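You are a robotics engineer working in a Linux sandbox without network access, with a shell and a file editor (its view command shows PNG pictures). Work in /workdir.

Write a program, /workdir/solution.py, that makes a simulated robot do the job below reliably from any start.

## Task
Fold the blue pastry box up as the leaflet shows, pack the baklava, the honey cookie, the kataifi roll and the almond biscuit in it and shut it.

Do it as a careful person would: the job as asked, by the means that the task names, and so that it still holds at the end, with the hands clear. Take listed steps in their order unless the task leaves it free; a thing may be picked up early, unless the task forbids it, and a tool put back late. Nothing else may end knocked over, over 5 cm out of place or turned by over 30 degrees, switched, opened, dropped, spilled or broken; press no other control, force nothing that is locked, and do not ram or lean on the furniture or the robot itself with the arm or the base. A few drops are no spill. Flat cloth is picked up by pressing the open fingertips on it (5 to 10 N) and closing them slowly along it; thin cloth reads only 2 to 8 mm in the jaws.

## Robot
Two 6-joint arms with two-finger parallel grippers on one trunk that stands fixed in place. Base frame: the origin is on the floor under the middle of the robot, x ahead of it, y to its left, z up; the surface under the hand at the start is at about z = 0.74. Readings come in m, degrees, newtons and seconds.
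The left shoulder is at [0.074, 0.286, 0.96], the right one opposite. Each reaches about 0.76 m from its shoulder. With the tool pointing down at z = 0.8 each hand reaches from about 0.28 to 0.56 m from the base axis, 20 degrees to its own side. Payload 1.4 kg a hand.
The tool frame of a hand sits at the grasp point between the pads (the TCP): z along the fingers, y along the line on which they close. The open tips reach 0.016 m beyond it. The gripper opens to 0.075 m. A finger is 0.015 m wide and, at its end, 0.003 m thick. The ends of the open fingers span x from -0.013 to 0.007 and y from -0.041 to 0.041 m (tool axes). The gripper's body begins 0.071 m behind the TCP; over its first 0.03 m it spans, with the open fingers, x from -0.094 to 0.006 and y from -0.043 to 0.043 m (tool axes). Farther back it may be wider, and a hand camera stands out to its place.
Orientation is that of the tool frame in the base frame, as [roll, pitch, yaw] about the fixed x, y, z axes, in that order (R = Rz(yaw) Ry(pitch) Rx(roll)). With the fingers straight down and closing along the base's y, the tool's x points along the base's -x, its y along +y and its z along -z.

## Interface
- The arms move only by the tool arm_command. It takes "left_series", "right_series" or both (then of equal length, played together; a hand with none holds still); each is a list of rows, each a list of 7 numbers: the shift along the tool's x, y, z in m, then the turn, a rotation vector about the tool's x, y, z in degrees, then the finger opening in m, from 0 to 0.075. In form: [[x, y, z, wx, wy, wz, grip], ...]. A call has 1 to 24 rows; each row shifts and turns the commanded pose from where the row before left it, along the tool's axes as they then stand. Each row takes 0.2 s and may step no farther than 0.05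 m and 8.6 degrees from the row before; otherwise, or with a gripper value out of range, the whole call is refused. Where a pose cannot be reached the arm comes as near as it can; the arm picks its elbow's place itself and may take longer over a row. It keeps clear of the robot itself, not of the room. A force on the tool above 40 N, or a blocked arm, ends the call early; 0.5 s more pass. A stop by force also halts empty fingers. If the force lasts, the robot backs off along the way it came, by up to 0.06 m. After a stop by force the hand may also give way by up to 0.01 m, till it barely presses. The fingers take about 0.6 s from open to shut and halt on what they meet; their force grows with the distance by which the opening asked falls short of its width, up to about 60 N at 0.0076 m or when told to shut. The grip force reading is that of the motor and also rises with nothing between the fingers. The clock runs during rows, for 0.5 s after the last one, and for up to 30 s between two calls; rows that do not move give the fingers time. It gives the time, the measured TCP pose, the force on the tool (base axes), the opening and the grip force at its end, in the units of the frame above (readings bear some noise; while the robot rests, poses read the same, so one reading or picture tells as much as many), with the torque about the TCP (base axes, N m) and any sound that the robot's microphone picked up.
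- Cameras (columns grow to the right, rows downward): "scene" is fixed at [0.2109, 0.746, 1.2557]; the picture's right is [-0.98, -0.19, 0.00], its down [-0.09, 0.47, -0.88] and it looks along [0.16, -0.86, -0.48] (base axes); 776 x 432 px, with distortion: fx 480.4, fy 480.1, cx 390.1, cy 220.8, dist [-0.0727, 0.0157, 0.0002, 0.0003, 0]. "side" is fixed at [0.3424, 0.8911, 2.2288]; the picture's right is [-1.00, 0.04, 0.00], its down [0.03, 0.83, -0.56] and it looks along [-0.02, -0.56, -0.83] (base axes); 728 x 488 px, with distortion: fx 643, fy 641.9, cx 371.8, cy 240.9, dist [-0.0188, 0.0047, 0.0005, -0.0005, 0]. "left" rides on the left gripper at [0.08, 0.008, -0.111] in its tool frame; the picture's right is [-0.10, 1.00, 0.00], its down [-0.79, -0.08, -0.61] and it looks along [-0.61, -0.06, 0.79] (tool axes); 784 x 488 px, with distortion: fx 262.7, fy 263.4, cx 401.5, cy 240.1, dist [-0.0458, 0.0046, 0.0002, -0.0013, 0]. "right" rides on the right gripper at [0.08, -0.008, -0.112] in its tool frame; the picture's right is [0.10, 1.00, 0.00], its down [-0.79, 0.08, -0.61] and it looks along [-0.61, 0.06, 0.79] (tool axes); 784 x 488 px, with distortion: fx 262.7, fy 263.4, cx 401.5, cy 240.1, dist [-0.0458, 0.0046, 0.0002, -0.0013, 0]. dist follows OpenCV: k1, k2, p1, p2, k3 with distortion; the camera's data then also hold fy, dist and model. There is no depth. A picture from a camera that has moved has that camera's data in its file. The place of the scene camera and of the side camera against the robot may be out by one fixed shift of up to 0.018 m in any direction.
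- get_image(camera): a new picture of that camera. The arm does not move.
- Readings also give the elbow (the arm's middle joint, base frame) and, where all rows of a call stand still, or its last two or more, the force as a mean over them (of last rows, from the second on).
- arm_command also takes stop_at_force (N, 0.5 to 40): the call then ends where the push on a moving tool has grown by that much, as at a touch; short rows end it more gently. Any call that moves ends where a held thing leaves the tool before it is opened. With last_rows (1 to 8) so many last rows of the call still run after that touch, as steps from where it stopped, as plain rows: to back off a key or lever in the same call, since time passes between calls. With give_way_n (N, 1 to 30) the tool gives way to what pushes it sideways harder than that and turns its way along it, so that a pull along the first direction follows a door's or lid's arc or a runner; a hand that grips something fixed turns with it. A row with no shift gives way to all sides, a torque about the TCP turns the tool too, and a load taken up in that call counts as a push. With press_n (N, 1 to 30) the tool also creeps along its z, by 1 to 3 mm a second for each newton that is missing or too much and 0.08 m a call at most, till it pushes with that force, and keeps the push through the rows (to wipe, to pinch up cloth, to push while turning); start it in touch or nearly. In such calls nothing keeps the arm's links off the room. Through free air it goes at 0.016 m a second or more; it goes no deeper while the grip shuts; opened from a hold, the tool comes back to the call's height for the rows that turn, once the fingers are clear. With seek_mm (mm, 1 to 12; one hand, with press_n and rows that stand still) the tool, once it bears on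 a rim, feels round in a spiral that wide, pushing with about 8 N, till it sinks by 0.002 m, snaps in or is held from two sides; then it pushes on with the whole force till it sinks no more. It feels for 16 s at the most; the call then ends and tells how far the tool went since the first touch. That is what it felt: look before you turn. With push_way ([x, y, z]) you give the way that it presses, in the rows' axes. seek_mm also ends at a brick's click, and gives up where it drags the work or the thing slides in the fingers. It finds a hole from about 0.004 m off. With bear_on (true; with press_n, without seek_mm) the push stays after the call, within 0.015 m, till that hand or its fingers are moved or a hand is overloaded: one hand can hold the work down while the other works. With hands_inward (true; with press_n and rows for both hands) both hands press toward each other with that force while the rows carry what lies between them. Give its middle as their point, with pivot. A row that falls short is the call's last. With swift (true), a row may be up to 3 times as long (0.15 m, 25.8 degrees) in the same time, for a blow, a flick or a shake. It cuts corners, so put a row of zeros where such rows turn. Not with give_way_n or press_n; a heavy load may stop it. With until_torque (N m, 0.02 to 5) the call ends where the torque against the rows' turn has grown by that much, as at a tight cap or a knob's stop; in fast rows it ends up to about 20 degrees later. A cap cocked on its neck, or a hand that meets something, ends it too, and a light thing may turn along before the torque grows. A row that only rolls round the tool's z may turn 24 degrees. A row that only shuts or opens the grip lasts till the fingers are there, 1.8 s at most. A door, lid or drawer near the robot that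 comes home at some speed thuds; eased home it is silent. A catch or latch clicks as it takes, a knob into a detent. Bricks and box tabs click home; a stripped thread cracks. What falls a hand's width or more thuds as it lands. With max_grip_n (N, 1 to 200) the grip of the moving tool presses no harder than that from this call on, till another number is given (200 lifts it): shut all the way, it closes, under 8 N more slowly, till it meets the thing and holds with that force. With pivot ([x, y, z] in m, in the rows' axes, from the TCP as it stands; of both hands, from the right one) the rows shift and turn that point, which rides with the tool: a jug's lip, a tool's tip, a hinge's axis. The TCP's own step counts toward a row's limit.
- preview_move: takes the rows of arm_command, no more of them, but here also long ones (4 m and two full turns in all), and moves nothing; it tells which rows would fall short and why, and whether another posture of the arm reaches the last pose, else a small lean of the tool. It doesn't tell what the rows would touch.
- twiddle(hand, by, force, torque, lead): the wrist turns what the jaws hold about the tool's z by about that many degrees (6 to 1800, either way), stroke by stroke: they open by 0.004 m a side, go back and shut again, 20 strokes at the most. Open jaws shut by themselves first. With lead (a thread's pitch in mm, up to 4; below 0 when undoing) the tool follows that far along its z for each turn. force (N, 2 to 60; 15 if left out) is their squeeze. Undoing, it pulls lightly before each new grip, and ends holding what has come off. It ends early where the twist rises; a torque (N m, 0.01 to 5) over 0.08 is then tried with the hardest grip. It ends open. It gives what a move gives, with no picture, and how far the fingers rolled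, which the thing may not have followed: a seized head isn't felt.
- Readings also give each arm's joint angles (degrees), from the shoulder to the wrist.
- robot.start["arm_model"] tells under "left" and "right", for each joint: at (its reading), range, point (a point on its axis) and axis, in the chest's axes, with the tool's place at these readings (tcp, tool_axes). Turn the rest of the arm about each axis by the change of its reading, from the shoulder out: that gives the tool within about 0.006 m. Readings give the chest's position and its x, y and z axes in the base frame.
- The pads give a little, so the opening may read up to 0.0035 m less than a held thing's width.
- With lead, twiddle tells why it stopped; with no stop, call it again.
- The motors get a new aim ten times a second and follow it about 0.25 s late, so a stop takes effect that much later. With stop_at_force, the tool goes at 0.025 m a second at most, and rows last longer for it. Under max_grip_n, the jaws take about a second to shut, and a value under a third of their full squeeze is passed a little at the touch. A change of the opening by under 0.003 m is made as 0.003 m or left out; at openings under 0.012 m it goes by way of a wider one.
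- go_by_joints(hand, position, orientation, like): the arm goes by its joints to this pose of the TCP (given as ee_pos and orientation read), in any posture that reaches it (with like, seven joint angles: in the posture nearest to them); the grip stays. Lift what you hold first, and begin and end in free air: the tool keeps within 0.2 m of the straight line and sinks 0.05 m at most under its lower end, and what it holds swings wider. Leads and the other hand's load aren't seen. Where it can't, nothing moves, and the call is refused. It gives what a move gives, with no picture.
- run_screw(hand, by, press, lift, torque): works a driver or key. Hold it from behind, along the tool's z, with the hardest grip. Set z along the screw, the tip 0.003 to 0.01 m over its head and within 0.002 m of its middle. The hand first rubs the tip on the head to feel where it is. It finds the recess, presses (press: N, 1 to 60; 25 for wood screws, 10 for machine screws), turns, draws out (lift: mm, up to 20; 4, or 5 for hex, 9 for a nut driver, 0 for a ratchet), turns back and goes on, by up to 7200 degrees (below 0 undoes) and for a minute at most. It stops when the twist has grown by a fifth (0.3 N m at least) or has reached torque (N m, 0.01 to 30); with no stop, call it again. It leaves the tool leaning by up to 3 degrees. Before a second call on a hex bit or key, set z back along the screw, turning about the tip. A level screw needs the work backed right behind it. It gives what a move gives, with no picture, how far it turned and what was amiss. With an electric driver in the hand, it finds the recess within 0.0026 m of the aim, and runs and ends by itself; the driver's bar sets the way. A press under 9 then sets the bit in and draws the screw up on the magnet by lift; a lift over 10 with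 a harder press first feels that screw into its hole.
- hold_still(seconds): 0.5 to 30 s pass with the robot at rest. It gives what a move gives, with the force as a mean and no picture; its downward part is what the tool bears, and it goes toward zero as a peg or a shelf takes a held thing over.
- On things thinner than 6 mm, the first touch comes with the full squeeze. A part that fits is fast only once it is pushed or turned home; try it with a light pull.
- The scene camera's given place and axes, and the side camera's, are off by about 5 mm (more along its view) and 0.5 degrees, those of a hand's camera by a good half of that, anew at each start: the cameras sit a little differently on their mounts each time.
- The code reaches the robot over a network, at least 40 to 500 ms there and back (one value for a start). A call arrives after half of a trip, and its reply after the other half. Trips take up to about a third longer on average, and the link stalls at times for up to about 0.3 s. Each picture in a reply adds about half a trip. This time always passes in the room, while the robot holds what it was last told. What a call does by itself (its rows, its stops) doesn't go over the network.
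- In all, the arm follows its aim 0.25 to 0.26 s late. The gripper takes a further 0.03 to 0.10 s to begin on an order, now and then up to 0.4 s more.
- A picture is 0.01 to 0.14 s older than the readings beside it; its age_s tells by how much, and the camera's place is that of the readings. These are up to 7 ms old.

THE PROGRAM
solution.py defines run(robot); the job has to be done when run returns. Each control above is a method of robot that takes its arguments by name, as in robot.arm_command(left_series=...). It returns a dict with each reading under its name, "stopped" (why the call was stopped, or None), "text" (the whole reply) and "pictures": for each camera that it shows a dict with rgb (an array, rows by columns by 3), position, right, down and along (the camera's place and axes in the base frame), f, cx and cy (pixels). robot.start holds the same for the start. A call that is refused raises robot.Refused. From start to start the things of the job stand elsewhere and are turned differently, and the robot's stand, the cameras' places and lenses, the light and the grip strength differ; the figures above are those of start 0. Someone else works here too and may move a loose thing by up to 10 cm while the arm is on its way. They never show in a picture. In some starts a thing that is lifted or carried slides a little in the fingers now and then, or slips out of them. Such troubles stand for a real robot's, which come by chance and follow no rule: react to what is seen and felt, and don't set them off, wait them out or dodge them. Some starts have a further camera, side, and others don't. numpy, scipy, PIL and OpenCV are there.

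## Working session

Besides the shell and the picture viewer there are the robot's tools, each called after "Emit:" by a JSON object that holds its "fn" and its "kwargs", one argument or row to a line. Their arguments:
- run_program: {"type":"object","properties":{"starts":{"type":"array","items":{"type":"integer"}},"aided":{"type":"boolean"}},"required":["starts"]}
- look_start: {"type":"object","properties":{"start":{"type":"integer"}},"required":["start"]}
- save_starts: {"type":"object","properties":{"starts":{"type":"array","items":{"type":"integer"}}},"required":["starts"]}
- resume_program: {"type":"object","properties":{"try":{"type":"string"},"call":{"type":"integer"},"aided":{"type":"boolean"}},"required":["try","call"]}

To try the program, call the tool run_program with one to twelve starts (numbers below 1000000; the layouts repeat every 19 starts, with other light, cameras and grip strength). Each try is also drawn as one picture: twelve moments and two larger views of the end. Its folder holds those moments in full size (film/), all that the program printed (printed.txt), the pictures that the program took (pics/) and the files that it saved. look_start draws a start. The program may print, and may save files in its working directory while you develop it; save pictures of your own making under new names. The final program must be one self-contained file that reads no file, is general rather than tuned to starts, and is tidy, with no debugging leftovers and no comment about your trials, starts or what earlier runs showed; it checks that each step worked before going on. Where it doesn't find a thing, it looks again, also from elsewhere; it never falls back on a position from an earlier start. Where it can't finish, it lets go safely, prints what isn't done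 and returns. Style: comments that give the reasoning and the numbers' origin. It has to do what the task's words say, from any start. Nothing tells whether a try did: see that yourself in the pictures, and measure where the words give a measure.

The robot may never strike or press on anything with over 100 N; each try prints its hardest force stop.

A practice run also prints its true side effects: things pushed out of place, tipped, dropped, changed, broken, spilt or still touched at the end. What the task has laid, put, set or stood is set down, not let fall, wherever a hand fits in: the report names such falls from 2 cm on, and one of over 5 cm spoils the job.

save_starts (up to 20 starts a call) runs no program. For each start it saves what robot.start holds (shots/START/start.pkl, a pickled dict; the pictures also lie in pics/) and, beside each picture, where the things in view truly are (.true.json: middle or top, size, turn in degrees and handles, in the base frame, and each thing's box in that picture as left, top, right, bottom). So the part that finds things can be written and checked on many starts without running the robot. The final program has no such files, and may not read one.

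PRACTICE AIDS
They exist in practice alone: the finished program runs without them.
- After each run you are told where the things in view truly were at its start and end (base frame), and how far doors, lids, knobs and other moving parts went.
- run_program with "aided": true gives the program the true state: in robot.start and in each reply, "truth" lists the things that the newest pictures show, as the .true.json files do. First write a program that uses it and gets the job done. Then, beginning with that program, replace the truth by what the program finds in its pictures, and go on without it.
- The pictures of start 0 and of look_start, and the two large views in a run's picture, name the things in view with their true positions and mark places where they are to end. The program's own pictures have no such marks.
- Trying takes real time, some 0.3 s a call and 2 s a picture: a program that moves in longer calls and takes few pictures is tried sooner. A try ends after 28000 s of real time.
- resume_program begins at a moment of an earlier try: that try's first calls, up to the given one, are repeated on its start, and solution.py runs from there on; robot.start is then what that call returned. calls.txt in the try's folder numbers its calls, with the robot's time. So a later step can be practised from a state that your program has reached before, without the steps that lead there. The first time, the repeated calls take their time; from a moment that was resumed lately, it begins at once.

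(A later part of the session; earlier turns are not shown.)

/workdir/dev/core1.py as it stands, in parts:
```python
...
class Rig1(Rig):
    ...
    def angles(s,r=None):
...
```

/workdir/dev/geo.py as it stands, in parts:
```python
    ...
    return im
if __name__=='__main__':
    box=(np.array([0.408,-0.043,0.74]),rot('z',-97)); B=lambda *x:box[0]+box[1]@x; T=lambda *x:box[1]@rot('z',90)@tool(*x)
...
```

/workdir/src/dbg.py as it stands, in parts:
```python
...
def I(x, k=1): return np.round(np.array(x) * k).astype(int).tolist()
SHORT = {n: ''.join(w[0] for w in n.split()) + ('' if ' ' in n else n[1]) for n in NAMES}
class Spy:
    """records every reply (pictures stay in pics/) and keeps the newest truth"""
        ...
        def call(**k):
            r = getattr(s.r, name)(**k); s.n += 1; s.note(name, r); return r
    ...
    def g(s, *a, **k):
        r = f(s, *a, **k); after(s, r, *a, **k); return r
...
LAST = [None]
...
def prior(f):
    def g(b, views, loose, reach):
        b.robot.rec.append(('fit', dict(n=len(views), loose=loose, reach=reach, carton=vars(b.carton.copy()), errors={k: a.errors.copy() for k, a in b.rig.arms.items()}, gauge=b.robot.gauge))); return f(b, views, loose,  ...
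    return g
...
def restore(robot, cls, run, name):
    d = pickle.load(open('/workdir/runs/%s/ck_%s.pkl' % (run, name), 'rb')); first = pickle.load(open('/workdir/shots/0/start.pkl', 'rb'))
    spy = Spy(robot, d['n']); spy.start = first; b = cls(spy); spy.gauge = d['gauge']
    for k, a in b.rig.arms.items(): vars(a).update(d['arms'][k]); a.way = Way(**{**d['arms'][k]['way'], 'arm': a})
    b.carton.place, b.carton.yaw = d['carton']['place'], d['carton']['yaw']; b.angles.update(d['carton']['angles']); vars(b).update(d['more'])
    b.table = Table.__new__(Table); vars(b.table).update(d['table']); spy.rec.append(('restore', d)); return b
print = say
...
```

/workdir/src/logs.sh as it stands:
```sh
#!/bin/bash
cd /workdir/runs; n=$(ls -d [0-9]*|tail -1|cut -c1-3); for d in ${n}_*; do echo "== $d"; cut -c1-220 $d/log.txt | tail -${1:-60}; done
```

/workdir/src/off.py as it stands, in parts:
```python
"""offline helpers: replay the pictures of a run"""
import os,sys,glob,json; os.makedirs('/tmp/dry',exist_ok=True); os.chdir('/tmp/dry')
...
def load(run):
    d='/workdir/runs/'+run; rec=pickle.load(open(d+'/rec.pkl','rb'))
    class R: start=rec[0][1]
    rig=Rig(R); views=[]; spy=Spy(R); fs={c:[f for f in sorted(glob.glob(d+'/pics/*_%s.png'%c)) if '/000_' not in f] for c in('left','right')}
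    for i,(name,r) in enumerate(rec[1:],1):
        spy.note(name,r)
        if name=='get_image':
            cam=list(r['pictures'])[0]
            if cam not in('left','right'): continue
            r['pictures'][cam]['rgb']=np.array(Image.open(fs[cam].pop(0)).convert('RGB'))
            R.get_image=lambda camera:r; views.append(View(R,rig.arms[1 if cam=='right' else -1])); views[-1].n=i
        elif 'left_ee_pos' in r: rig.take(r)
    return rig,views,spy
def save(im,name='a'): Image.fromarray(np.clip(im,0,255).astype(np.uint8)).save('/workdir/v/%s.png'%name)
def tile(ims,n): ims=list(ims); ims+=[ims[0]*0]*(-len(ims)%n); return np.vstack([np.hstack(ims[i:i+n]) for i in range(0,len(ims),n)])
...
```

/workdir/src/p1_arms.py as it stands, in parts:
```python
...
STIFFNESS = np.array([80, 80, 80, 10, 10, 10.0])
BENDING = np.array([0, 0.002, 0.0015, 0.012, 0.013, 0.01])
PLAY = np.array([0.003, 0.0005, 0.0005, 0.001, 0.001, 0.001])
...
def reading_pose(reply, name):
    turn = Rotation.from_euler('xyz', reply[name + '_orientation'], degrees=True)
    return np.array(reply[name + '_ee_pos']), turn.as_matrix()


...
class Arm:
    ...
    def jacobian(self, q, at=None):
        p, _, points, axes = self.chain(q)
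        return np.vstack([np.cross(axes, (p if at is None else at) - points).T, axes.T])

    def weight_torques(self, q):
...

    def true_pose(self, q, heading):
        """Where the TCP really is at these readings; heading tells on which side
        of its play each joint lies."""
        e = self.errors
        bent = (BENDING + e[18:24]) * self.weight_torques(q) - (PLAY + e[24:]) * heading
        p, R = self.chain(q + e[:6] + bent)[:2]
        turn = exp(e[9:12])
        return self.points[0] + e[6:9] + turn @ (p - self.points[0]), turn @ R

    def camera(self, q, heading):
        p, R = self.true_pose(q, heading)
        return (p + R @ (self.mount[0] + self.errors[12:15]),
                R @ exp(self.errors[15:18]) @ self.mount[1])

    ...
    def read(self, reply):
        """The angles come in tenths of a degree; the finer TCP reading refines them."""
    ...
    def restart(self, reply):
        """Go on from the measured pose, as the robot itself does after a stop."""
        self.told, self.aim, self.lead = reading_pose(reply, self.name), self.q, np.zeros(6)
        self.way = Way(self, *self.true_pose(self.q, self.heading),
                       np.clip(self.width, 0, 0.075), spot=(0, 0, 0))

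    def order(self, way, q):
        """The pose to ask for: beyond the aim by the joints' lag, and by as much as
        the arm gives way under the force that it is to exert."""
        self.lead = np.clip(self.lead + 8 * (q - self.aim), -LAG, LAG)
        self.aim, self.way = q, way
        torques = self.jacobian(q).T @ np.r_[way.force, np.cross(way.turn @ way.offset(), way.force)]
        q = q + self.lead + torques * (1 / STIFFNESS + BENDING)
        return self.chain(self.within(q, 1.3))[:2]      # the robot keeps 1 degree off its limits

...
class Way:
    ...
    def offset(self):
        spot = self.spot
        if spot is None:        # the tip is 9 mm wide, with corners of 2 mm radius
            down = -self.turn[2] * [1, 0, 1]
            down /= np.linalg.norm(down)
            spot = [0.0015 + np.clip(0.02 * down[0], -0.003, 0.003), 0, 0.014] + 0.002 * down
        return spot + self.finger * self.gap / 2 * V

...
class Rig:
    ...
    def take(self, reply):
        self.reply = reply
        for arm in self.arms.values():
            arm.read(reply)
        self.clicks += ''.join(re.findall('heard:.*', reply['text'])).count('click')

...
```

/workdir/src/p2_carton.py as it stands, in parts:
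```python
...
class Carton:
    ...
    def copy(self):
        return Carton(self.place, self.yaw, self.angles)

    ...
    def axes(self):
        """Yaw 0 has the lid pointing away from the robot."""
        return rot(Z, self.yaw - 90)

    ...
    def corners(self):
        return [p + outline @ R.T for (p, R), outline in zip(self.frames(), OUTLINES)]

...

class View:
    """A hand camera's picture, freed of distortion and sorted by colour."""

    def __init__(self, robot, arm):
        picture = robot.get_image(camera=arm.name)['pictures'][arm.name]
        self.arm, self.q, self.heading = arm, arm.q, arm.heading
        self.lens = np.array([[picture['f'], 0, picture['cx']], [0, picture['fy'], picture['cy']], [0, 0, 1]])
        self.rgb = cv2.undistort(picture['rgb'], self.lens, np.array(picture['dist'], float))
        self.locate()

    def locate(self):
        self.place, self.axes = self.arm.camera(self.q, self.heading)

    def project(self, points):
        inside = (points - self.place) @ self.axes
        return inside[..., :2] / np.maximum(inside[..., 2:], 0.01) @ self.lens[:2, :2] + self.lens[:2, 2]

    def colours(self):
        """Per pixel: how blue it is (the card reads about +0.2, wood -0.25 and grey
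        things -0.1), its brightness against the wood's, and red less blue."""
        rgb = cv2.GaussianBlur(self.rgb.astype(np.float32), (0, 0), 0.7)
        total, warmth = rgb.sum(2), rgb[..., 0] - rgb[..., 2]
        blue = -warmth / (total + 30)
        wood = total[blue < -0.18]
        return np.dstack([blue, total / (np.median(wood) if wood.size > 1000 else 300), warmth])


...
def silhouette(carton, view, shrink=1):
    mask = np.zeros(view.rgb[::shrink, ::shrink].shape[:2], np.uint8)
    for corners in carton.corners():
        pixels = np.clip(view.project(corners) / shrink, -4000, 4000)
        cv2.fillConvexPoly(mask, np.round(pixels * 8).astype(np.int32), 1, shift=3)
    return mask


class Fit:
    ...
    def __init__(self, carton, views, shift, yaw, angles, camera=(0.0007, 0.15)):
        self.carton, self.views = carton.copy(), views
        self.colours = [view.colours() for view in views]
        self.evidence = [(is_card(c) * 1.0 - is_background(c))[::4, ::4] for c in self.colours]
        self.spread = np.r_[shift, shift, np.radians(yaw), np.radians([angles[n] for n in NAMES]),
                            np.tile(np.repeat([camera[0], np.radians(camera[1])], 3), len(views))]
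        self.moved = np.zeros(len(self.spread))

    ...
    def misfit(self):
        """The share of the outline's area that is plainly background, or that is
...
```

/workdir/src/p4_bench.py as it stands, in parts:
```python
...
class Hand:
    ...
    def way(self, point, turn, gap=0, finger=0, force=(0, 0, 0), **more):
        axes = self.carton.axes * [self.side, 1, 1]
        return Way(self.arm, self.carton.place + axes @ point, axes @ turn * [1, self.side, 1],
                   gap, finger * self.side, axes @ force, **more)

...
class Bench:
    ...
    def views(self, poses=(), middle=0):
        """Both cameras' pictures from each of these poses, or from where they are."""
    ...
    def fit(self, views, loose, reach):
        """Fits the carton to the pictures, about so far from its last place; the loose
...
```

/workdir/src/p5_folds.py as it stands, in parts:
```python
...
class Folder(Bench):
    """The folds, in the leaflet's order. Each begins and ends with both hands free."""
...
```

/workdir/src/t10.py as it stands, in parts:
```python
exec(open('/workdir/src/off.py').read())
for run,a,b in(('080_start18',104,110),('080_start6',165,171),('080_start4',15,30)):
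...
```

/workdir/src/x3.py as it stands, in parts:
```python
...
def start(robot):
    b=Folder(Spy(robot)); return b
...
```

```bash
cd /workdir/src; ./logs.sh 90
```

```text
== 084_start18
 cal 10 [418, -51, 740] -8.3 ([10, -8, 0], np.float64(-1.0))
 slid 5 to [390, 0] 0.0 goal [390, 0, 0]
 look4 26 m850/14 at [399, -10] -1.9 err [0, -1] -0.0  
 cal 26 [399, -10, 739] -1.8 ([10, -8, -1], np.float64(-0.9))
KEEP 0 50 t=47
# raise the back wall
 look2 54 m272/7 at [400, -11] -1.9 err [1, 0] -0.1  
 look2 63 m239/5 at [399, -10] -1.8 err [1, 2] 0.2  ba23/22 rbe30/46
 look2 69 m228/9 at [398, -10] -1.7 err [0, 1] 0.3  ba35/34 rbe30/49
 look2 75 m211/9 at [398, -10] -1.7 err [0, 1] 0.3  rbe30/50
 look4 84 m768/13 at [399, -11] -1.9 err [0, 1] 0.1  
KEEP 1 84 t=101
# raise the front wall
 look2 91 m238/8 at [396, -11] 0.3 err [1, 3] 0.3  fr27/26
 look2 94 m257/7 at [402, -14] 4.3 err [-1, 3] 0.1  fr117/116
  STOP 95 stopped in row 4 (left hand): the force on the tool passed its limit at 40 N (the readings are from after the 
Trouble: a move was stopped
 NOFIT4 103 m208/178 at [402, -14] 4.3 err [-31, -1] -5.9  fr117/70
 look4 103 m871/4 at [425, -13] 10.3 err [-9, -1] 0.2  fr72/70
 NOFIT2 111 m140/68 at [425, -13] 10.3 err [11, -32] 10.0  rfe-2/5
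 NOFIT2 114 m132/49 at [425, -13] 10.3 err [4, -32] 6.3  fr120/94 rfe-2/34
 look4 126 m803/8 at [423, 18] 6.4 err [0, 1] 0.1  fr72 rfe-2/28
KEEP 2 126 t=165
# fold in the right ears
 slid 3 to [390, 0] 0.0 goal [390, 0, 0]
 look4 135 m800/14 at [399, 3] 1.6 err [0, 1] -0.0  rfe-2/28
 look2 140 m316/37 at [399, 3] 1.5 err [0, 2] -0.2  rfe-2/28
 look2 146 m207/14 at [400, 3] 1.5 err [1, 1] 0.1  fr72/55 rfe95
 look4 158 m804/10 at [402, 2] 1.3 err [1, 0] 0.2  fr55 rfe94/88 rbe100/100
KEEP 3 158 t=225
# fold in the left ears
 look2 163 m209/3 at [402, 0] 1.1 err [1, -2] -0.0  rfe94/88
 NOFIT2 170 m36/185 at [402, 0] 1.1 err [-42, 22] 22.2  fr54/44 rfe94/87 lfe95/-1
 look4 184 m743/17 at [435, -17] -22.1 err [0, 1] -0.2  fr45 rfe94/87 lfe95/-1
 slid 5 to [390, 0] 0.0 goal [390, 0, 0]
 look4 194 m728/21 at [407, -1] -7.0 err [0, 1] 0.0  rfe93/87 lfe95/-1
 slid 2 to [390, 0] 0.0 goal [390, 0, 0]
 look4 203 m732/21 at [401, 1] -3.3 err [0, 1] -0.2  lfe95/-1
 look2 208 m233/6 at [400, 0] -3.4 err [-1, 0] -0.3  
 look4 222 m829/9 at [399, 0] -3.6 err [0, 0] 0.1  lfe-1/-1 lbe100/100
 slid 1 to [390, 0] 0.0 goal [390, 0, 0]
 look4 231 m831/10 at [398, 0] -2.8 err [1, 1] 0.1  
 NOFIT2 236 m166/43 at [398, 0] -2.8 err [0, 1] 0.3  fr44/15
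 look4 249 m830/10 at [397, 0] -4.5 err [0, 0] -0.3  fr28
 slid 1 to [390, 0] 0.0 goal [390, 0, 0]
 look4 258 m834/9 at [396, 0] -3.0 err [1, 0] -0.1  
 look2 263 m290/5 at [395, -1] -2.9 err [0, 0] 0.0  fr16/15
 look4 276 m826/11 at [394, 0] -3.6 err [0, 0] 0.0  fr27
t call last):
  File "solution.py", line 1439, in run
    go(b,int(FROM[1]) if FROM else 0,LAST_STEP)
    ~~^^^^^^^^^^^^^^^^^^^^^^^^^^^^^^^^^^^^^^^^^
  File "solution.py", line 1429, in go
    if first<=i<=last: keep(b,str(i)); say('#',name); b.attempt(action,loose,done)
                                                      ~~~~~~~~~^^^^^^^^^^^^^^^^^^^
  File "solution.py", line 1346, in attempt
    raise Trouble('it did not take in four tries')
<run_path>.Trouble: it did not take in four tries

== 084_start4
 cal 10 [264, 43, 740] 29.9 ([-7, 8, 0], np.float64(1.7))
 slid 4 to [250, 0] 20.0 goal [250, 0, 20]
 look4 26 m773/8 at [256, 9] 23.4 err [1, -1] -0.1  
 slid 1 to [250, 0] 20.0 goal [250, 0, 20]
 look4 35 m752/8 at [253, 3] 21.7 err [1, -1] -0.0  
 cal 26 [252, 2, 742] 21.7 ([-6, 6, 2], np.float64(1.6))
KEEP 0 59 t=60
# raise the back wall
Trouble: an arm fell short
 look4 68 m748/10 at [252, 3] 21.7 err [0, 0] 0.1  
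Trouble: an arm fell short
 look4 78 m744/10 at [252, 3] 21.7 err [0, 0] 0.2  
 look2 83 m270/3 at [252, 2] 21.7 err [0, 0] 0.3  
 look2 92 m244/5 at [252, 5] 22.5 err [-1, 1] 0.1  ba22/22 rbe31/46
 look2 98 m233/8 at [253, 5] 23.1 err [-1, 1] 0.3  ba34/34 rbe31/50
 look2 104 m219/8 at [254, 5] 23.6 err [-1, 0] 0.3  ba40/40 rbe30/48
 look4 113 m657/13 at [254, 5] 23.5 err [0, 1] -0.0  
KEEP 1 113 t=140
# raise the front wall
Trouble: the hands do not reach the carton
 look4 121 m660/12 at [254, 5] 23.5 err [0, 1] -0.0  
Trouble: the hands do not reach the carton
 look4 129 m654/13 at [254, 5] 23.4 err [0, 1] -0.0  
Trouble: the hands do not reach the carton
 look4 137 m658/12 at [254, 5] 23.4 err [0, 1] -0.0  
Trouble: the hands do not reach the carton
 look4 145 m652/14 at [254, 5] 23.4 err [0, 1] -0.1  
t call last):
  File "solution.py", line 1439, in run
    go(b,int(FROM[1]) if FROM else 0,LAST_STEP)
    ~~^^^^^^^^^^^^^^^^^^^^^^^^^^^^^^^^^^^^^^^^^
  File "solution.py", line 1429, in go
    if first<=i<=last: keep(b,str(i)); say('#',name); b.attempt(action,loose,done)
                                                      ~~~~~~~~~^^^^^^^^^^^^^^^^^^^
  File "solution.py", line 1346, in attempt
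    raise Trouble('it did not take in four tries')
<run_path>.Trouble: it did not take in four tries

== 084_start6
 cal 8 [344, 143, 741] -156.4 ([-4, 2, 1], np.float64(0.4))
 slid 31 to [350, 10] -90.0 goal [340, 0, 0]
 look4 26 m774/7 at [348, 19] -93.7 err [0, 0] -0.1  
 slid 19 to [340, 0] -30.0 goal [340, 0, 0]
 look4 36 m843/9 at [345, 7] -35.4 err [1, 1] 0.0  
 slid 7 to [340, 0] 0.0 goal [340, 0, 0]
 look4 46 m858/11 at [339, 7] -10.5 err [0, 0] -0.1  
 slid 2 to [340, 0] 0.0 goal [340, 0, 0]
 look4 55 m864/12 at [337, 5] -4.5 err [0, 1] -0.1  
 cal 24 [335, 2, 741] -4.7 ([-6, 0, 1], np.float64(0.2))
KEEP 0 79 t=112
# raise the back wall
 look2 83 m272/10 at [335, 2] -4.6 err [0, 0] 0.1  
 look2 92 m246/5 at [334, 4] -4.3 err [-1, 1] 0.4  ba21/22 rbe30/44
 look2 98 m231/6 at [333, 3] -4.5 err [-1, 1] 0.5  ba33/34 rbe29/42
 look2 104 m216/7 at [333, 3] -4.6 err [-1, 1] 0.4  rbe30/46
 look4 113 m790/14 at [338, 1] -5.2 err [1, 0] -0.1  
KEEP 1 113 t=168
# raise the front wall
 slid 5 to [390, 0] 0.0 goal [390, 0, 0]
 look4 123 m792/18 at [388, 0] -2.1 err [1, 0] -0.2  
 NOFIT2 130 m181/57 at [388, 0] -2.1 err [0, 0] -1.0  fr12/26
 NOFIT2 133 m213/54 at [388, 0] -2.1 err [-8, 3] -5.3  fr120/112
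 look4 145 m798/20 at [395, -3] 4.1 err [2, -1] 0.0  fr85
KEEP 2 145 t=224
# fold in the right ears
 slid 1 to [390, 0] 0.0 goal [390, 0, 0]
 look4 154 m812/17 at [393, -2] 2.3 err [1, -1] -0.0  
 NOFIT2 159 m295/44 at [393, -2] 2.3 err [1, -1] -0.0  
 look2 165 m223/22 at [390, 0] 2.2 err [-1, 0] -0.1  fr87/68 rfe95
 look4 177 m767/18 at [393, -2] 2.3 err [1, -1] 0.1  fr69 rbe100/101
KEEP 3 177 t=285
# fold in the left ears
 look2 182 m216/4 at [391, -2] 2.1 err [0, -1] 0.0  fr61/60
 look2 188 m228/4 at [392, -2] 1.9 err [0, -2] -0.2  lfe95
 NOFIT4 202 m692/40 at [392, -2] 1.9 err [-1, -2] -0.2  fr88 lbe95/101
 look4 202 m953/20 at [392, -1] 1.9 err [0, -1] -0.2  fr80
KEEP 4 202 t=337
# lock the right end
 look2 206 m265/21 at [388, -2] 2.3 err [-4, -1] 0.1  
 look2 216 m187/20 at [389, -1] 2.2 err [-3, 2] 0.2  ba90 lfe97/90 lbe101/90
 look2 226 m288/15 at [387, -1] 1.7 err [-4, 0] -0.3  ro48 rt7/18 ri13/1 lfe97/90 lbe100/90
   231 ['heard: click, click']
 look4 240 m925/2 at [391, -4] 1.4 err [0, -1] 0.2  ro90/90 rt89/91 ri90/90 rfe97/89 lfe97/90 lbe99/90
KEEP 5 240 t=403
# lock the left end
 NOFIT2 244 m159/45 at [391, -4] 1.4 err [0, -1] -0.1  rfe97/89 rbe100/90 lfe97/90
 NOFIT2 254 m246/72 at [391, -4] 1.4 err [0, -1] 0.1  rfe97/90 rbe100/90 lo48 lt10/18 li10/1
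   259 ['heard: click, click']
 look4 268 m894/2 at [391, -2] 1.8 err [1, -1] -0.2  rfe97/90 lo90/90 lt90/90 li90/90 lfe97/90
KEEP 6 268 t=444
# fold the left wing
 look2 272 m311/16 at [389, -3] 1.2 err [0, -1] -0.7  rfe97/90 rbe100/90
 look4 287 m880/1 at [392, -2] 1.5 err [1, -1] 0.3  rfe97/90 lfe97/90 lw96/99
KEEP 7 287 t=482
# fold the right wing
 look2 291 m310/28 at [389, 0] 2.0 err [-1, 1] 0.8  lfe96/90 lbe98/90
 look4 306 m865/1 at [393, -2] 2.2 err [1, 0] 0.0  rfe97/90 rw97/99 lfe96/90
KEEP 8 306 t=519
# fold the tuck flap
 look2 310 m303/3 at [391, 1] 2.8 err [-1, 2] 0.7  lfe96/90 lbe98/90
 look4 323 m893/10 at [394, -2] 2.4 err [1, 0] 0.1  li-29 tu58 rfe97/90 lfe96/90
KEEP 9 323 t=547
```

```bash
cd /workdir/src; cat > rd.py <<'E'
import pickle,sys,numpy as np
run,a,b=sys.argv[1],int(sys.argv[2]),int(sys.argv[3])
rec=pickle.load(open('/workdir/runs/%s/rec.pkl'%run,'rb')); n=0
for name,r in rec:
    if name=='restore': n=r['n']
    if name in('fit','restore','start'): continue
    n+=1
    if a<=n<=b and name!='get_image':
        print(n,name[:4],'%.0f'%r['clock'],*['| %s %s F%s g%.1f'%(np.round(np.array(r[h+'_ee_pos'])*1e3).astype(int).tolist(),np.round(r[h+'_orientation']).astype(int).tolist(),np.round(r[h+'_contact_force']).astype(int).tolist(),r[h+'_gripper_width']*1e3) for h in('right','left')],*[l[:200] for l in r['text'].split('\n') if 'reach' in l])
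E
python3 rd.py 084_start18 85 97; echo; python3 rd.py 084_start6 124 137; python3 rd.py 084_start4 60 71; ls ../runs/084_start18/pics | sed -n '60,110p' | grep png | tr '\n' ' '
```

```text
85 arm_ 107 | [290, -68, 784] [-131, 26, -66] F[1, 0, 3] g75.0 | [471, 53, 780] [176, 35, 90] F[-3, 1, 1] g0.0
86 arm_ 109 | [290, -68, 784] [-131, 26, -66] F[0, 1, 3] g75.0 | [479, 51, 767] [176, 35, 90] F[-3, 2, 1] g0.0
87 arm_ 110 | [322, -68, 783] [-131, 26, -66] F[-1, -1, 1] g75.0 | [480, 51, 767] [176, 35, 90] F[-3, 1, 1] g0.0
88 arm_ 112 | [322, -68, 783] [-131, 26, -66] F[-1, 0, 1] g75.0 | [409, 59, 769] [-177, 32, 89] F[3, -2, -1] g0.0
89 arm_ 114 | [323, -72, 778] [-131, 26, -66] F[-2, -1, 0] g75.0 | [405, 63, 750] [-176, 31, 90] F[-1, 2, 24] g0.0
92 arm_ 118 | [377, -75, 797] [-153, 32, -76] F[-5, -2, 3] g52.7 | [407, 61, 749] [-177, 31, 89] F[-2, 2, 24] g0.0
95 arm_ 120 | [385, -71, 788] [-158, 35, -73] F[2, 1, 0] g32.3 | [409, 58, 752] [-177, 33, 89] F[1, 0, 2] g0.0
96 arm_ 121 | [386, -71, 788] [-158, 34, -73] F[0, 1, 0] g32.3 | [411, 58, 752] [-177, 32, 89] F[1, 0, 1] g20.2
97 arm_ 122 | [385, -75, 870] [-157, 34, -74] F[0, 0, -3] g32.3 | [408, 61, 860] [-176, 32, 90] F[0, 0, -2] g20.2

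124 arm_ 192 | [295, -60, 786] [-130, 24, -65] F[1, 0, 2] g74.9 | [476, 46, 794] [169, 40, 84] F[-3, 1, 0] g0.0
125 arm_ 194 | [295, -60, 786] [-130, 24, -65] F[1, 1, 3] g74.9 | [484, 45, 780] [169, 39, 84] F[-3, 0, 1] g0.0
126 arm_ 195 | [328, -61, 786] [-130, 24, -65] F[-3, 0, 2] g74.9 | [484, 45, 780] [169, 39, 84] F[-2, 1, 1] g0.0
127 arm_ 197 | [329, -61, 786] [-130, 24, -65] F[-1, -1, 1] g74.9 | [411, 54, 781] [178, 37, 85] F[3, -2, -2] g0.0
128 arm_ 200 | [330, -66, 781] [-130, 23, -66] F[-2, -1, 0] g74.9 | [403, 55, 756] [179, 36, 86] F[0, 0, 22] g0.0
131 arm_ 203 | [383, -72, 798] [-152, 31, -77] F[-5, -3, 2] g52.6 | [406, 54, 756] [178, 36, 85] F[0, 0, 21] g0.0
134 arm_ 206 | [391, -71, 782] [-157, 32, -80] F[-6, -4, 10] g30.0 | [406, 54, 756] [178, 36, 85] F[1, 0, 21] g0.0
135 hold 212 | [392, -71, 782] [-157, 32, -80] F[-4, -2, 8] g30.0 | [406, 54, 756] [178, 36, 85] F[0, 0, 22] g0.0
136 arm_ 214 | [345, -62, 806] [-136, 26, -68] F[1, 1, 2] g74.9 | [406, 54, 756] [178, 36, 85] F[1, 0, 23] g0.0
137 arm_ 216 | [289, -110, 835] [179, 29, -92] F[-3, -1, 0] g19.9 | [406, 54, 756] [178, 36, 85] F[1, 0, 22] g0.0
60 arm_ 65 | [365, -138, 874] [161, 33, -103] F[-4, 0, 0] g74.6 | [226, 30, 776] [179, 41, 109] F[1, 1, 5] g0.0 left hand out of reach, approached as far as the arm can: row 11 (row 11: the arm would meet the robot's body; short by 0.006 m and 1.0 degrees)
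61 arm_ 66 | [365, -138, 874] [161, 33, -103] F[-3, 0, -1] g74.6 | [249, -6, 814] [174, 53, 105] F[1, -1, -2] g20.2
62 arm_ 68 | [365, -138, 874] [161, 33, -103] F[-3, -1, 1] g74.6 | [238, 16, 947] [174, 55, 105] F[-1, 0, -2] g20.2
63 arm_ 70 | [352, -222, 936] [177, 7, -122] F[-1, -1, -2] g74.6 | [372, 180, 968] [176, 29, 116] F[-3, 1, -2] g74.9
66 arm_ 72 | [304, -203, 938] [-178, 1, 179] F[0, 0, 1] g74.6 | [322, 163, 966] [-164, 18, -179] F[0, 0, 1] g74.9
69 arm_ 78 | [304, -203, 938] [-178, 1, 179] F[2, 1, 0] g74.6 | [237, 9, 796] [178, 47, 108] F[-1, 0, 0] g0.0
70 arm_ 79 | [304, -203, 938] [-178, 1, 179] F[2, -1, 0] g74.6 | [224, 27, 777] [180, 42, 109] F[-1, -1, 5] g0.0 left hand out of reach, approached as far as the arm can: row 2 (row 2: the arm would meet the robot's body; short by 0.004 m and 1.0 degrees)
71 arm_ 81 | [304, -203, 938] [-178, 1, 179] F[3, 0, 0] g74.6 | [247, -5, 815] [174, 53, 104] F[-1, 0, 0] g20.5
050_left.png 053_right.png 054_left.png 056_right.png 057_left.png 061_right.png 062_left.png 073_right.png 074_left.png 080_right.png 082_left.png 088_right.png 089_left.png 095_right.png 096_left.png 099_right.png 100_left.png 108_right.png 109_left.png 111_right.png 112_left.png 118_right.png 119_left.png 121_right.png 122_left.png 131_right.png 
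```

```bash
cd /workdir/src; cat > rf.py <<'E'
"""replay fits: rf.py run call [call...]  -> v/a.png"""
exec(open('/workdir/src/off.py').read())
def replay(run):
    d='/workdir/runs/'+run; rec=pickle.load(open(d+'/rec.pkl','rb')); n=0
    class R: start=pickle.load(open('/workdir/shots/0/start.pkl','rb')) if rec[1][0]=='restore' else rec[0][1]
    b=Folder(Spy(R)); rig=b.rig; views=[]; fits={}
    fs={c:[f for f in sorted(glob.glob(d+'/pics/*_%s.png'%c)) if '/000_' not in f] for c in('left','right')}
    for c in fs: k=sum(1 for name,r in rec if name=='get_image' and c in r['pictures']); fs[c]=fs[c][len(fs[c])-k:]
    for name,r in rec[1:]:
        if name=='restore':
            n=r['n']
            for k,a in rig.arms.items(): vars(a).update(r['arms'][k])
        elif name=='fit': fits.setdefault(n,[]).append((r,views[-r['n']:]))
        else:
            n+=1
            if name=='get_image':
                cam=list(r['pictures'])[0]
                if cam in fs: a=rig.arms[1 if cam=='right' else -1]; views.append((n,a,a.q,a.heading,r['pictures'][cam],fs[cam].pop(0)))
            elif 'left_ee_pos' in r: rig.take(r)
    return b,fits,views
def mkview(n,a,q,h,pic,f):
    class R: get_image=lambda camera:{'pictures':{a.name:{**pic,'rgb':np.array(Image.open(f).convert('RGB'))}}}
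    a.q,a.heading=q,h; v=View(R,a); v.n=n; return v
def refit(b,entry):
    r,vs=entry
    for k,a in b.rig.arms.items(): a.errors=r['errors'][k]
    c=r['carton']; b.carton.place,b.carton.yaw=c['place'].copy(),c['yaw']; b.angles.update(c['angles'])
    vs=[mkview(*v) for v in vs]; ok=b.fit(vs,r['loose'],r['reach']); return ok,LAST[0]
def overlay(f,i):
    v=f.views[i]; im=v.rgb.copy(); m=silhouette(f.carton,v,4); e=f.evidence[i]
    core,rim,ring=(g(m,np.ones((n,n)))>0 for g,n in((cv2.erode,3),(cv2.dilate,3),(cv2.dilate,9)))
    for mask,col in(((core&(e<0)),(255,0,0)),((ring&~rim&(e>0)),(255,255,0))):
        for y,x in zip(*np.nonzero(mask)): im[4*y:4*y+2,4*x:4*x+2]=col
    for c in f.carton.corners(): cv2.polylines(im,[np.clip(v.project(c),-3000,3000).astype(np.int32)],True,(0,255,0),1)
    return im
if __name__=='__main__':
    b,fits,_=replay(sys.argv[1]); ims=[]
    for n in sys.argv[2:]:
        ok,f=refit(b,fits[int(n)][0]); print(n,ok,f.matches,round(f.misfit(),3),I(f.carton.place,1e3),round(f.carton.yaw,1),{SHORT[k]:round(a) for k,a in f.carton.angles.items() if abs(a)>4})
        ims+=[cv2.resize(overlay(f,i),None,fx=0.7,fy=0.7,interpolation=cv2.INTER_AREA) for i in range(len(f.views))]
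    save(tile(ims,2))
E
python3 rf.py 084_start6 130 133 244 254
```

```text
130 False 181 0.057 [390, 1, 741] -1.1 {'fr': 25, 'ba': 36, 'rbe': 32}
133 False 213 0.054 [396, -2, 741] 3.0 {'fr': 114, 'ba': 35, 'rbe': 30}
244 False 159 0.045 [388, -4, 741] 1.5 {'fr': 87, 'ba': 90, 'ro': 89, 'rt': 89, 'ri': 90, 'rfe': 97, 'rbe': 100, 'lfe': 97, 'lbe': 97}
254 False 246 0.072 [385, -4, 741] 1.4 {'fr': 87, 'ba': 91, 'ro': 89, 'rt': 90, 'ri': 90, 'rfe': 97, 'rbe': 100, 'lo': 48, 'lt': 7, 'li': 13, 'lfe': 97, 'lbe': 100}
```

View /workdir/v/a.png

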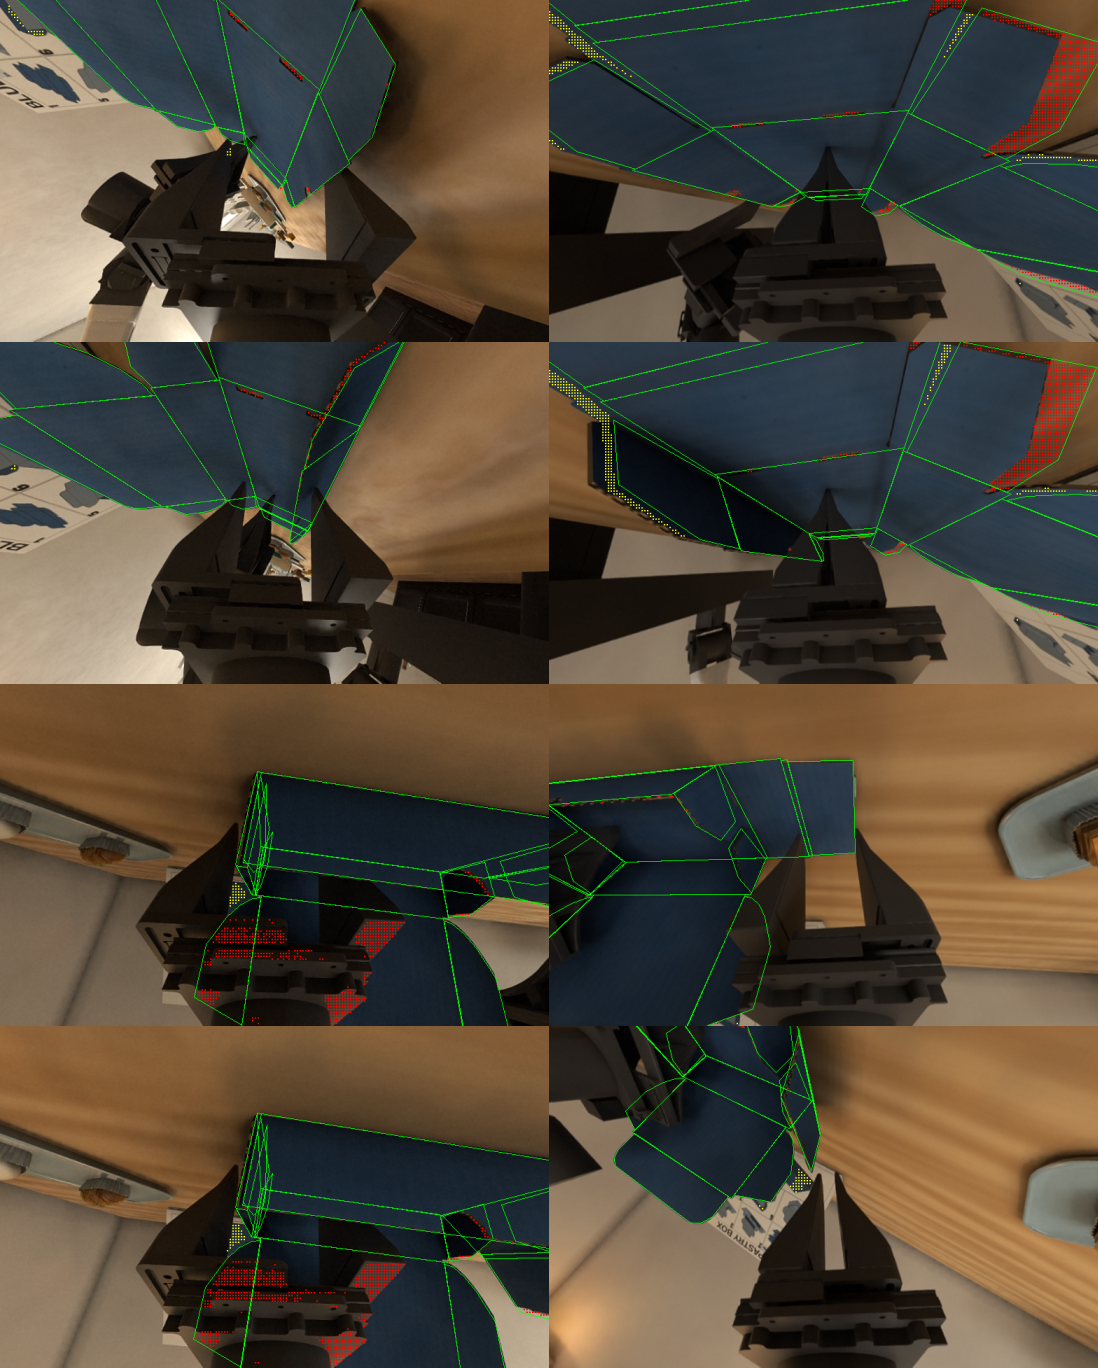

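```bash
cd /workdir; sed -n 1,200p dev/geo.py | cut -c1-240 | grep -n -A22 "^def hand\|^FING\|^def finger" | head -50
```

```text
18:FING={sg:[Cvx([[x,sg*y,z] for z,x0,x1,t in SEC[i:i+2] for x in(x0,x1) for y in(0,t)],'finger%d_%d'%(sg,i),0.002 if i<2 else 0.004) for i in range(5)] for sg in(-1,1)}
19-BODY=[Cvx(cbox((-0.093,-0.046,-0.089),(0.008,0.046,-0.062)),'body',0.006),Cvx(ccyl((-0.044,0,-0.089),(-0.044,0,-0.215),0.031),'motor',0.01),Cvx(cbox((-0.096,-0.015,-0.11),(-0.07,0.015,-0.089)),'lump',0.008),
20-      Cvx(cbox((-0.015,-0.012,-0.13),(0.08,0.012,-0.119)),'stalk',0.008),Cvx(cbox((0.07,-0.022,-0.14),(0.107,0.022,-0.103)),'cam',0.006)]
21:def hand(p,R,g):
22-    return [(c,p+R@[0,sg*g/2,0],R) for sg in(-1,1) for c in FING[sg]]+[(c,p,R) for c in BODY]
23:def handw(w): return hand(w.tcp(),w.R,w.g)
24-def armgeo(a,q):
25-    p,R,P,A=a.kin.fk(q,True); pt,Rt=a.true_fk(q); P=P+(pt-p); I=np.eye(3); z=np.zeros(3)
26-    w=pt+Rt@[-0.044,0,-0.19]
27-    return [(Cvx(ccyl(P[1],P[2],0.04,6),'upper',0.02),z,I),(Cvx(ccyl(P[2],P[3],0.04,6),'fore',0.02),z,I),(Cvx(ccyl(P[3],P[4],0.036,6),'l4',0.02),z,I),(Cvx(ccyl(P[4],w,0.036,6),'l5',0.02),z,I)]
28-def dist(A,B):
29-    best=(0.05,'','')
30-    for a,pa,Ra in A:
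31-        for b,pb,Rb in B:
32-            if np.linalg.norm(pa+Ra@a.c-pb-Rb@b.c)-a.r-b.r>best[0]: continue
33-            d=min(b.sd((pa+a.P@Ra.T-pb)@Rb).min(),a.sd((pb+b.P@Rb.T-pa)@Ra).min())
34-            if d<best[0]: best=(d,a.name,b.name)
35-    return best
36-def low(A,skip='finger'): return min(((p+c.V@R.T)[:,2].min(),c.name) for c,p,R in A if not (skip and c.name.startswith(skip)))
37-# panels: name -> parent, hinge point, axis, polygon (flat coordinates)
38-def mk_panels():
39-    P={'floor':(None,(0,0),(1,0),[(-.1005,-.0535),(.1005,-.0535),(.1005,.0535),(-.1005,.0535)]),
40-       'fw':('floor',(0,-.0535),(-1,0),[(-.0983,-.0535),(.0983,-.0535),(.0983,-.1031),(-.0983,-.1031)]),
41-       'bw':('floor',(0,.0535),(1,0),[(-.0983,.0535),(.0983,.0535),(.0983,.1034),(-.0983,.1034)]),
42-       'l':('bw',(0,.1034),(1,0),[(-.0925,.1034),(.0925,.1034),(.0925,.2079),(-.0925,.2079)]),
43-       'tf':('l',(0,.2079),(1,0),[(s*u,v) for s in(1,-1) for u,v in[(.088,.2079),(.0876,.2348),(.082,.2458),(.0709,.2522)]])}
44-    for n,s in(('r',1),('l',-1)):
45-        m=lambda L:[(s*u,v) for u,v in L]; ax=(0,-s)
```

```bash
cd /workdir/src; grep -n "^SEC" ../dev/geo.py | cut -c1-300; python3 - <<'E'
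s=open('p1_arms.py').read()
s=s.replace('''    def true_pose(self, q, heading):
        """Where the TCP really is at these readings; heading tells on which side
        of its play each joint lies."""
        e = self.errors
        bent = (BENDING + e[18:24]) * self.weight_torques(q) - (PLAY + e[24:]) * heading
''','''    def true_pose(self, q, heading, exerted=0):
        """Where the TCP really is at these readings; heading tells on which side
        of its play each joint lies, exerted the torques with which they push."""
        e = self.errors
        bent = (BENDING + e[18:24]) * (self.weight_torques(q) - exerted) - (PLAY + e[24:]) * heading
''')
s=s.replace('''    def camera(self, q, heading):
        p, R = self.true_pose(q, heading)
''','''    def camera(self, q, heading, exerted=0):
        p, R = self.true_pose(q, heading, exerted)
''')
s=s.replace('''        self.told, self.aim, self.lead = reading_pose(reply, self.name), self.q, np.zeros(6)
''','''        self.told, self.aim = reading_pose(reply, self.name), self.q
        self.lead = self.exerted = np.zeros(6)
''')
s=s.replace('''        torques = self.jacobian(q).T @ np.r_[way.force, np.cross(way.turn @ way.offset(), way.force)]
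        q = q + self.lead + torques * (1 / STIFFNESS + BENDING)
''','''        self.exerted = self.jacobian(q).T @ np.r_[way.force, np.cross(way.turn @ way.offset(), way.force)]
        q = q + self.lead + self.exerted * (1 / STIFFNESS + BENDING)
''')
open('p1_arms.py','w').write(s)
s=open('p2_carton.py').read()
s=s.replace('''        self.arm, self.q, self.heading = arm, arm.q, arm.heading
''','''        self.arm, self.q, self.heading, self.exerted = arm, arm.q, arm.heading, arm.exerted
        self.width, self.slack = arm.width, 1 + np.linalg.norm(arm.way.force) / 6
''')
s=s.replace("self.arm.camera(self.q, self.heading)","self.arm.camera(self.q, self.heading, self.exerted)")
s=s.replace('''        return np.dstack([blue, total / (np.median(wood) if wood.size > 1000 else 300), warmth])
''','''        colours = np.dstack([blue, total / (np.median(wood) if wood.size > 1000 else 300), warmth])
        return colours * (self.own_hand() == 0)[..., None]

    def own_hand(self):
        """A mask of the gripper in its own picture, where it may shine like the wood."""
        parts = [[(x, y, z) for x in (-0.093, 0.008) for y in (-0.046, 0.046) for z in (-0.12, -0.062)]]
        for side in (1, -1):
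            parts += [[(x, side * (self.width / 2 + y), z) for z, xs, thick in FINGER[i:i + 2] for x in xs for y in (0, thick)]
                      for i in range(len(FINGER) - 1)]
        mask, (place, axes) = np.zeros(self.rgb.shape[:2], np.uint8), self.arm.mount
        for corners in parts:
            inside = (np.array(corners) - place) @ axes
            pixels = inside[:, :2] / inside[:, 2:] @ self.lens[:2, :2] + self.lens[:2, 2]
            cv2.fillConvexPoly(mask, cv2.convexHull(pixels.astype(np.int32)), 1)
        return mask
''')
s=s.replace('''class View:''','''# Sections of a finger: their z, their span in x and their thickness, in tool axes.
FINGER = [(0.016, (-0.003, 0.006), 0.003), (-0.01, (-0.013, 0.007), 0.009), (-0.05, (-0.045, 0.007), 0.03),
          (-0.07, (-0.06, 0.007), 0.022)]


class View:''')
s=s.replace('''                            np.tile(np.repeat([camera[0], np.radians(camera[1])], 3), len(views))]''','''                            np.kron([view.slack for view in views], np.repeat([camera[0], np.radians(camera[1])], 3))]''')
open('p2_carton.py','w').write(s)
s=open('dbg.py').read()
s=s.replace("carton=vars(b.carton.copy()), errors=","carton=vars(b.carton.copy()), views=[(v.exerted, v.width, v.slack) for v in views if v], errors=")
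open('dbg.py','w').write(s)
s=open('rf.py').read()
s=s.replace("views.append((n,a,a.q,a.heading,","views.append((n,a,a.q,a.heading,a.width,a.force,").replace("def mkview(n,a,q,h,pic,f):","def mkview(n,a,q,h,w,F,pic,f):").replace("a.q,a.heading=q,h;","a.q,a.heading,a.width=q,h,w; F=np.array([0,0,-(F[2]-3)*(F[2]>10)]); a.way.force=F; a.exerted=a.jacobian(q)[:3].T@F;")
s=s.replace("vs=[mkview(*v) for v in vs];","vs=[mkview(*v) for v in vs]\n    for v,x in zip(vs,r.get('views',[])): v.exerted,v.width,v.slack=x\n   ")
s=s.replace("    for c in f.carton.corners(): cv2","    cv2.drawContours(im,cv2.findContours(v.own_hand(),0,1)[0],-1,(255,0,255),1)\n    for c in f.carton.corners(): cv2")
open('rf.py','w').write(s)
E
python3 rf.py 084_start6 130 133 159 254
```

```text
17:SEC=[(0.016,-0.003,0.006,0.0028),(0.0,-0.018,0.007,0.005),(-0.02,-0.037,0.008,0.009),(-0.04,-0.06,0.008,0.018),(-0.053,-0.093,0.008,0.024),(-0.068,-0.093,0.008,0.024)]
130 True 241 0.009 [389, -3, 741] -1.4 {'fr': 28, 'ba': 38, 'rbe': 32}
133 True 254 0.01 [396, -3, 741] 3.0 {'fr': 114, 'ba': 36, 'rbe': 31}
159 True 269 0.011 [390, -1, 741] 1.9 {'fr': 88, 'ba': 36, 'rfe': -5, 'rbe': 31, 'lfe': -5}
254 True 256 0.01 [390, -3, 741] 1.4 {'fr': 88, 'ba': 90, 'ro': 89, 'rt': 90, 'ri': 90, 'rfe': 97, 'rbe': 100, 'lo': 48, 'lt': 7, 'li': 13, 'lfe': 97, 'lbe': 98}
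```

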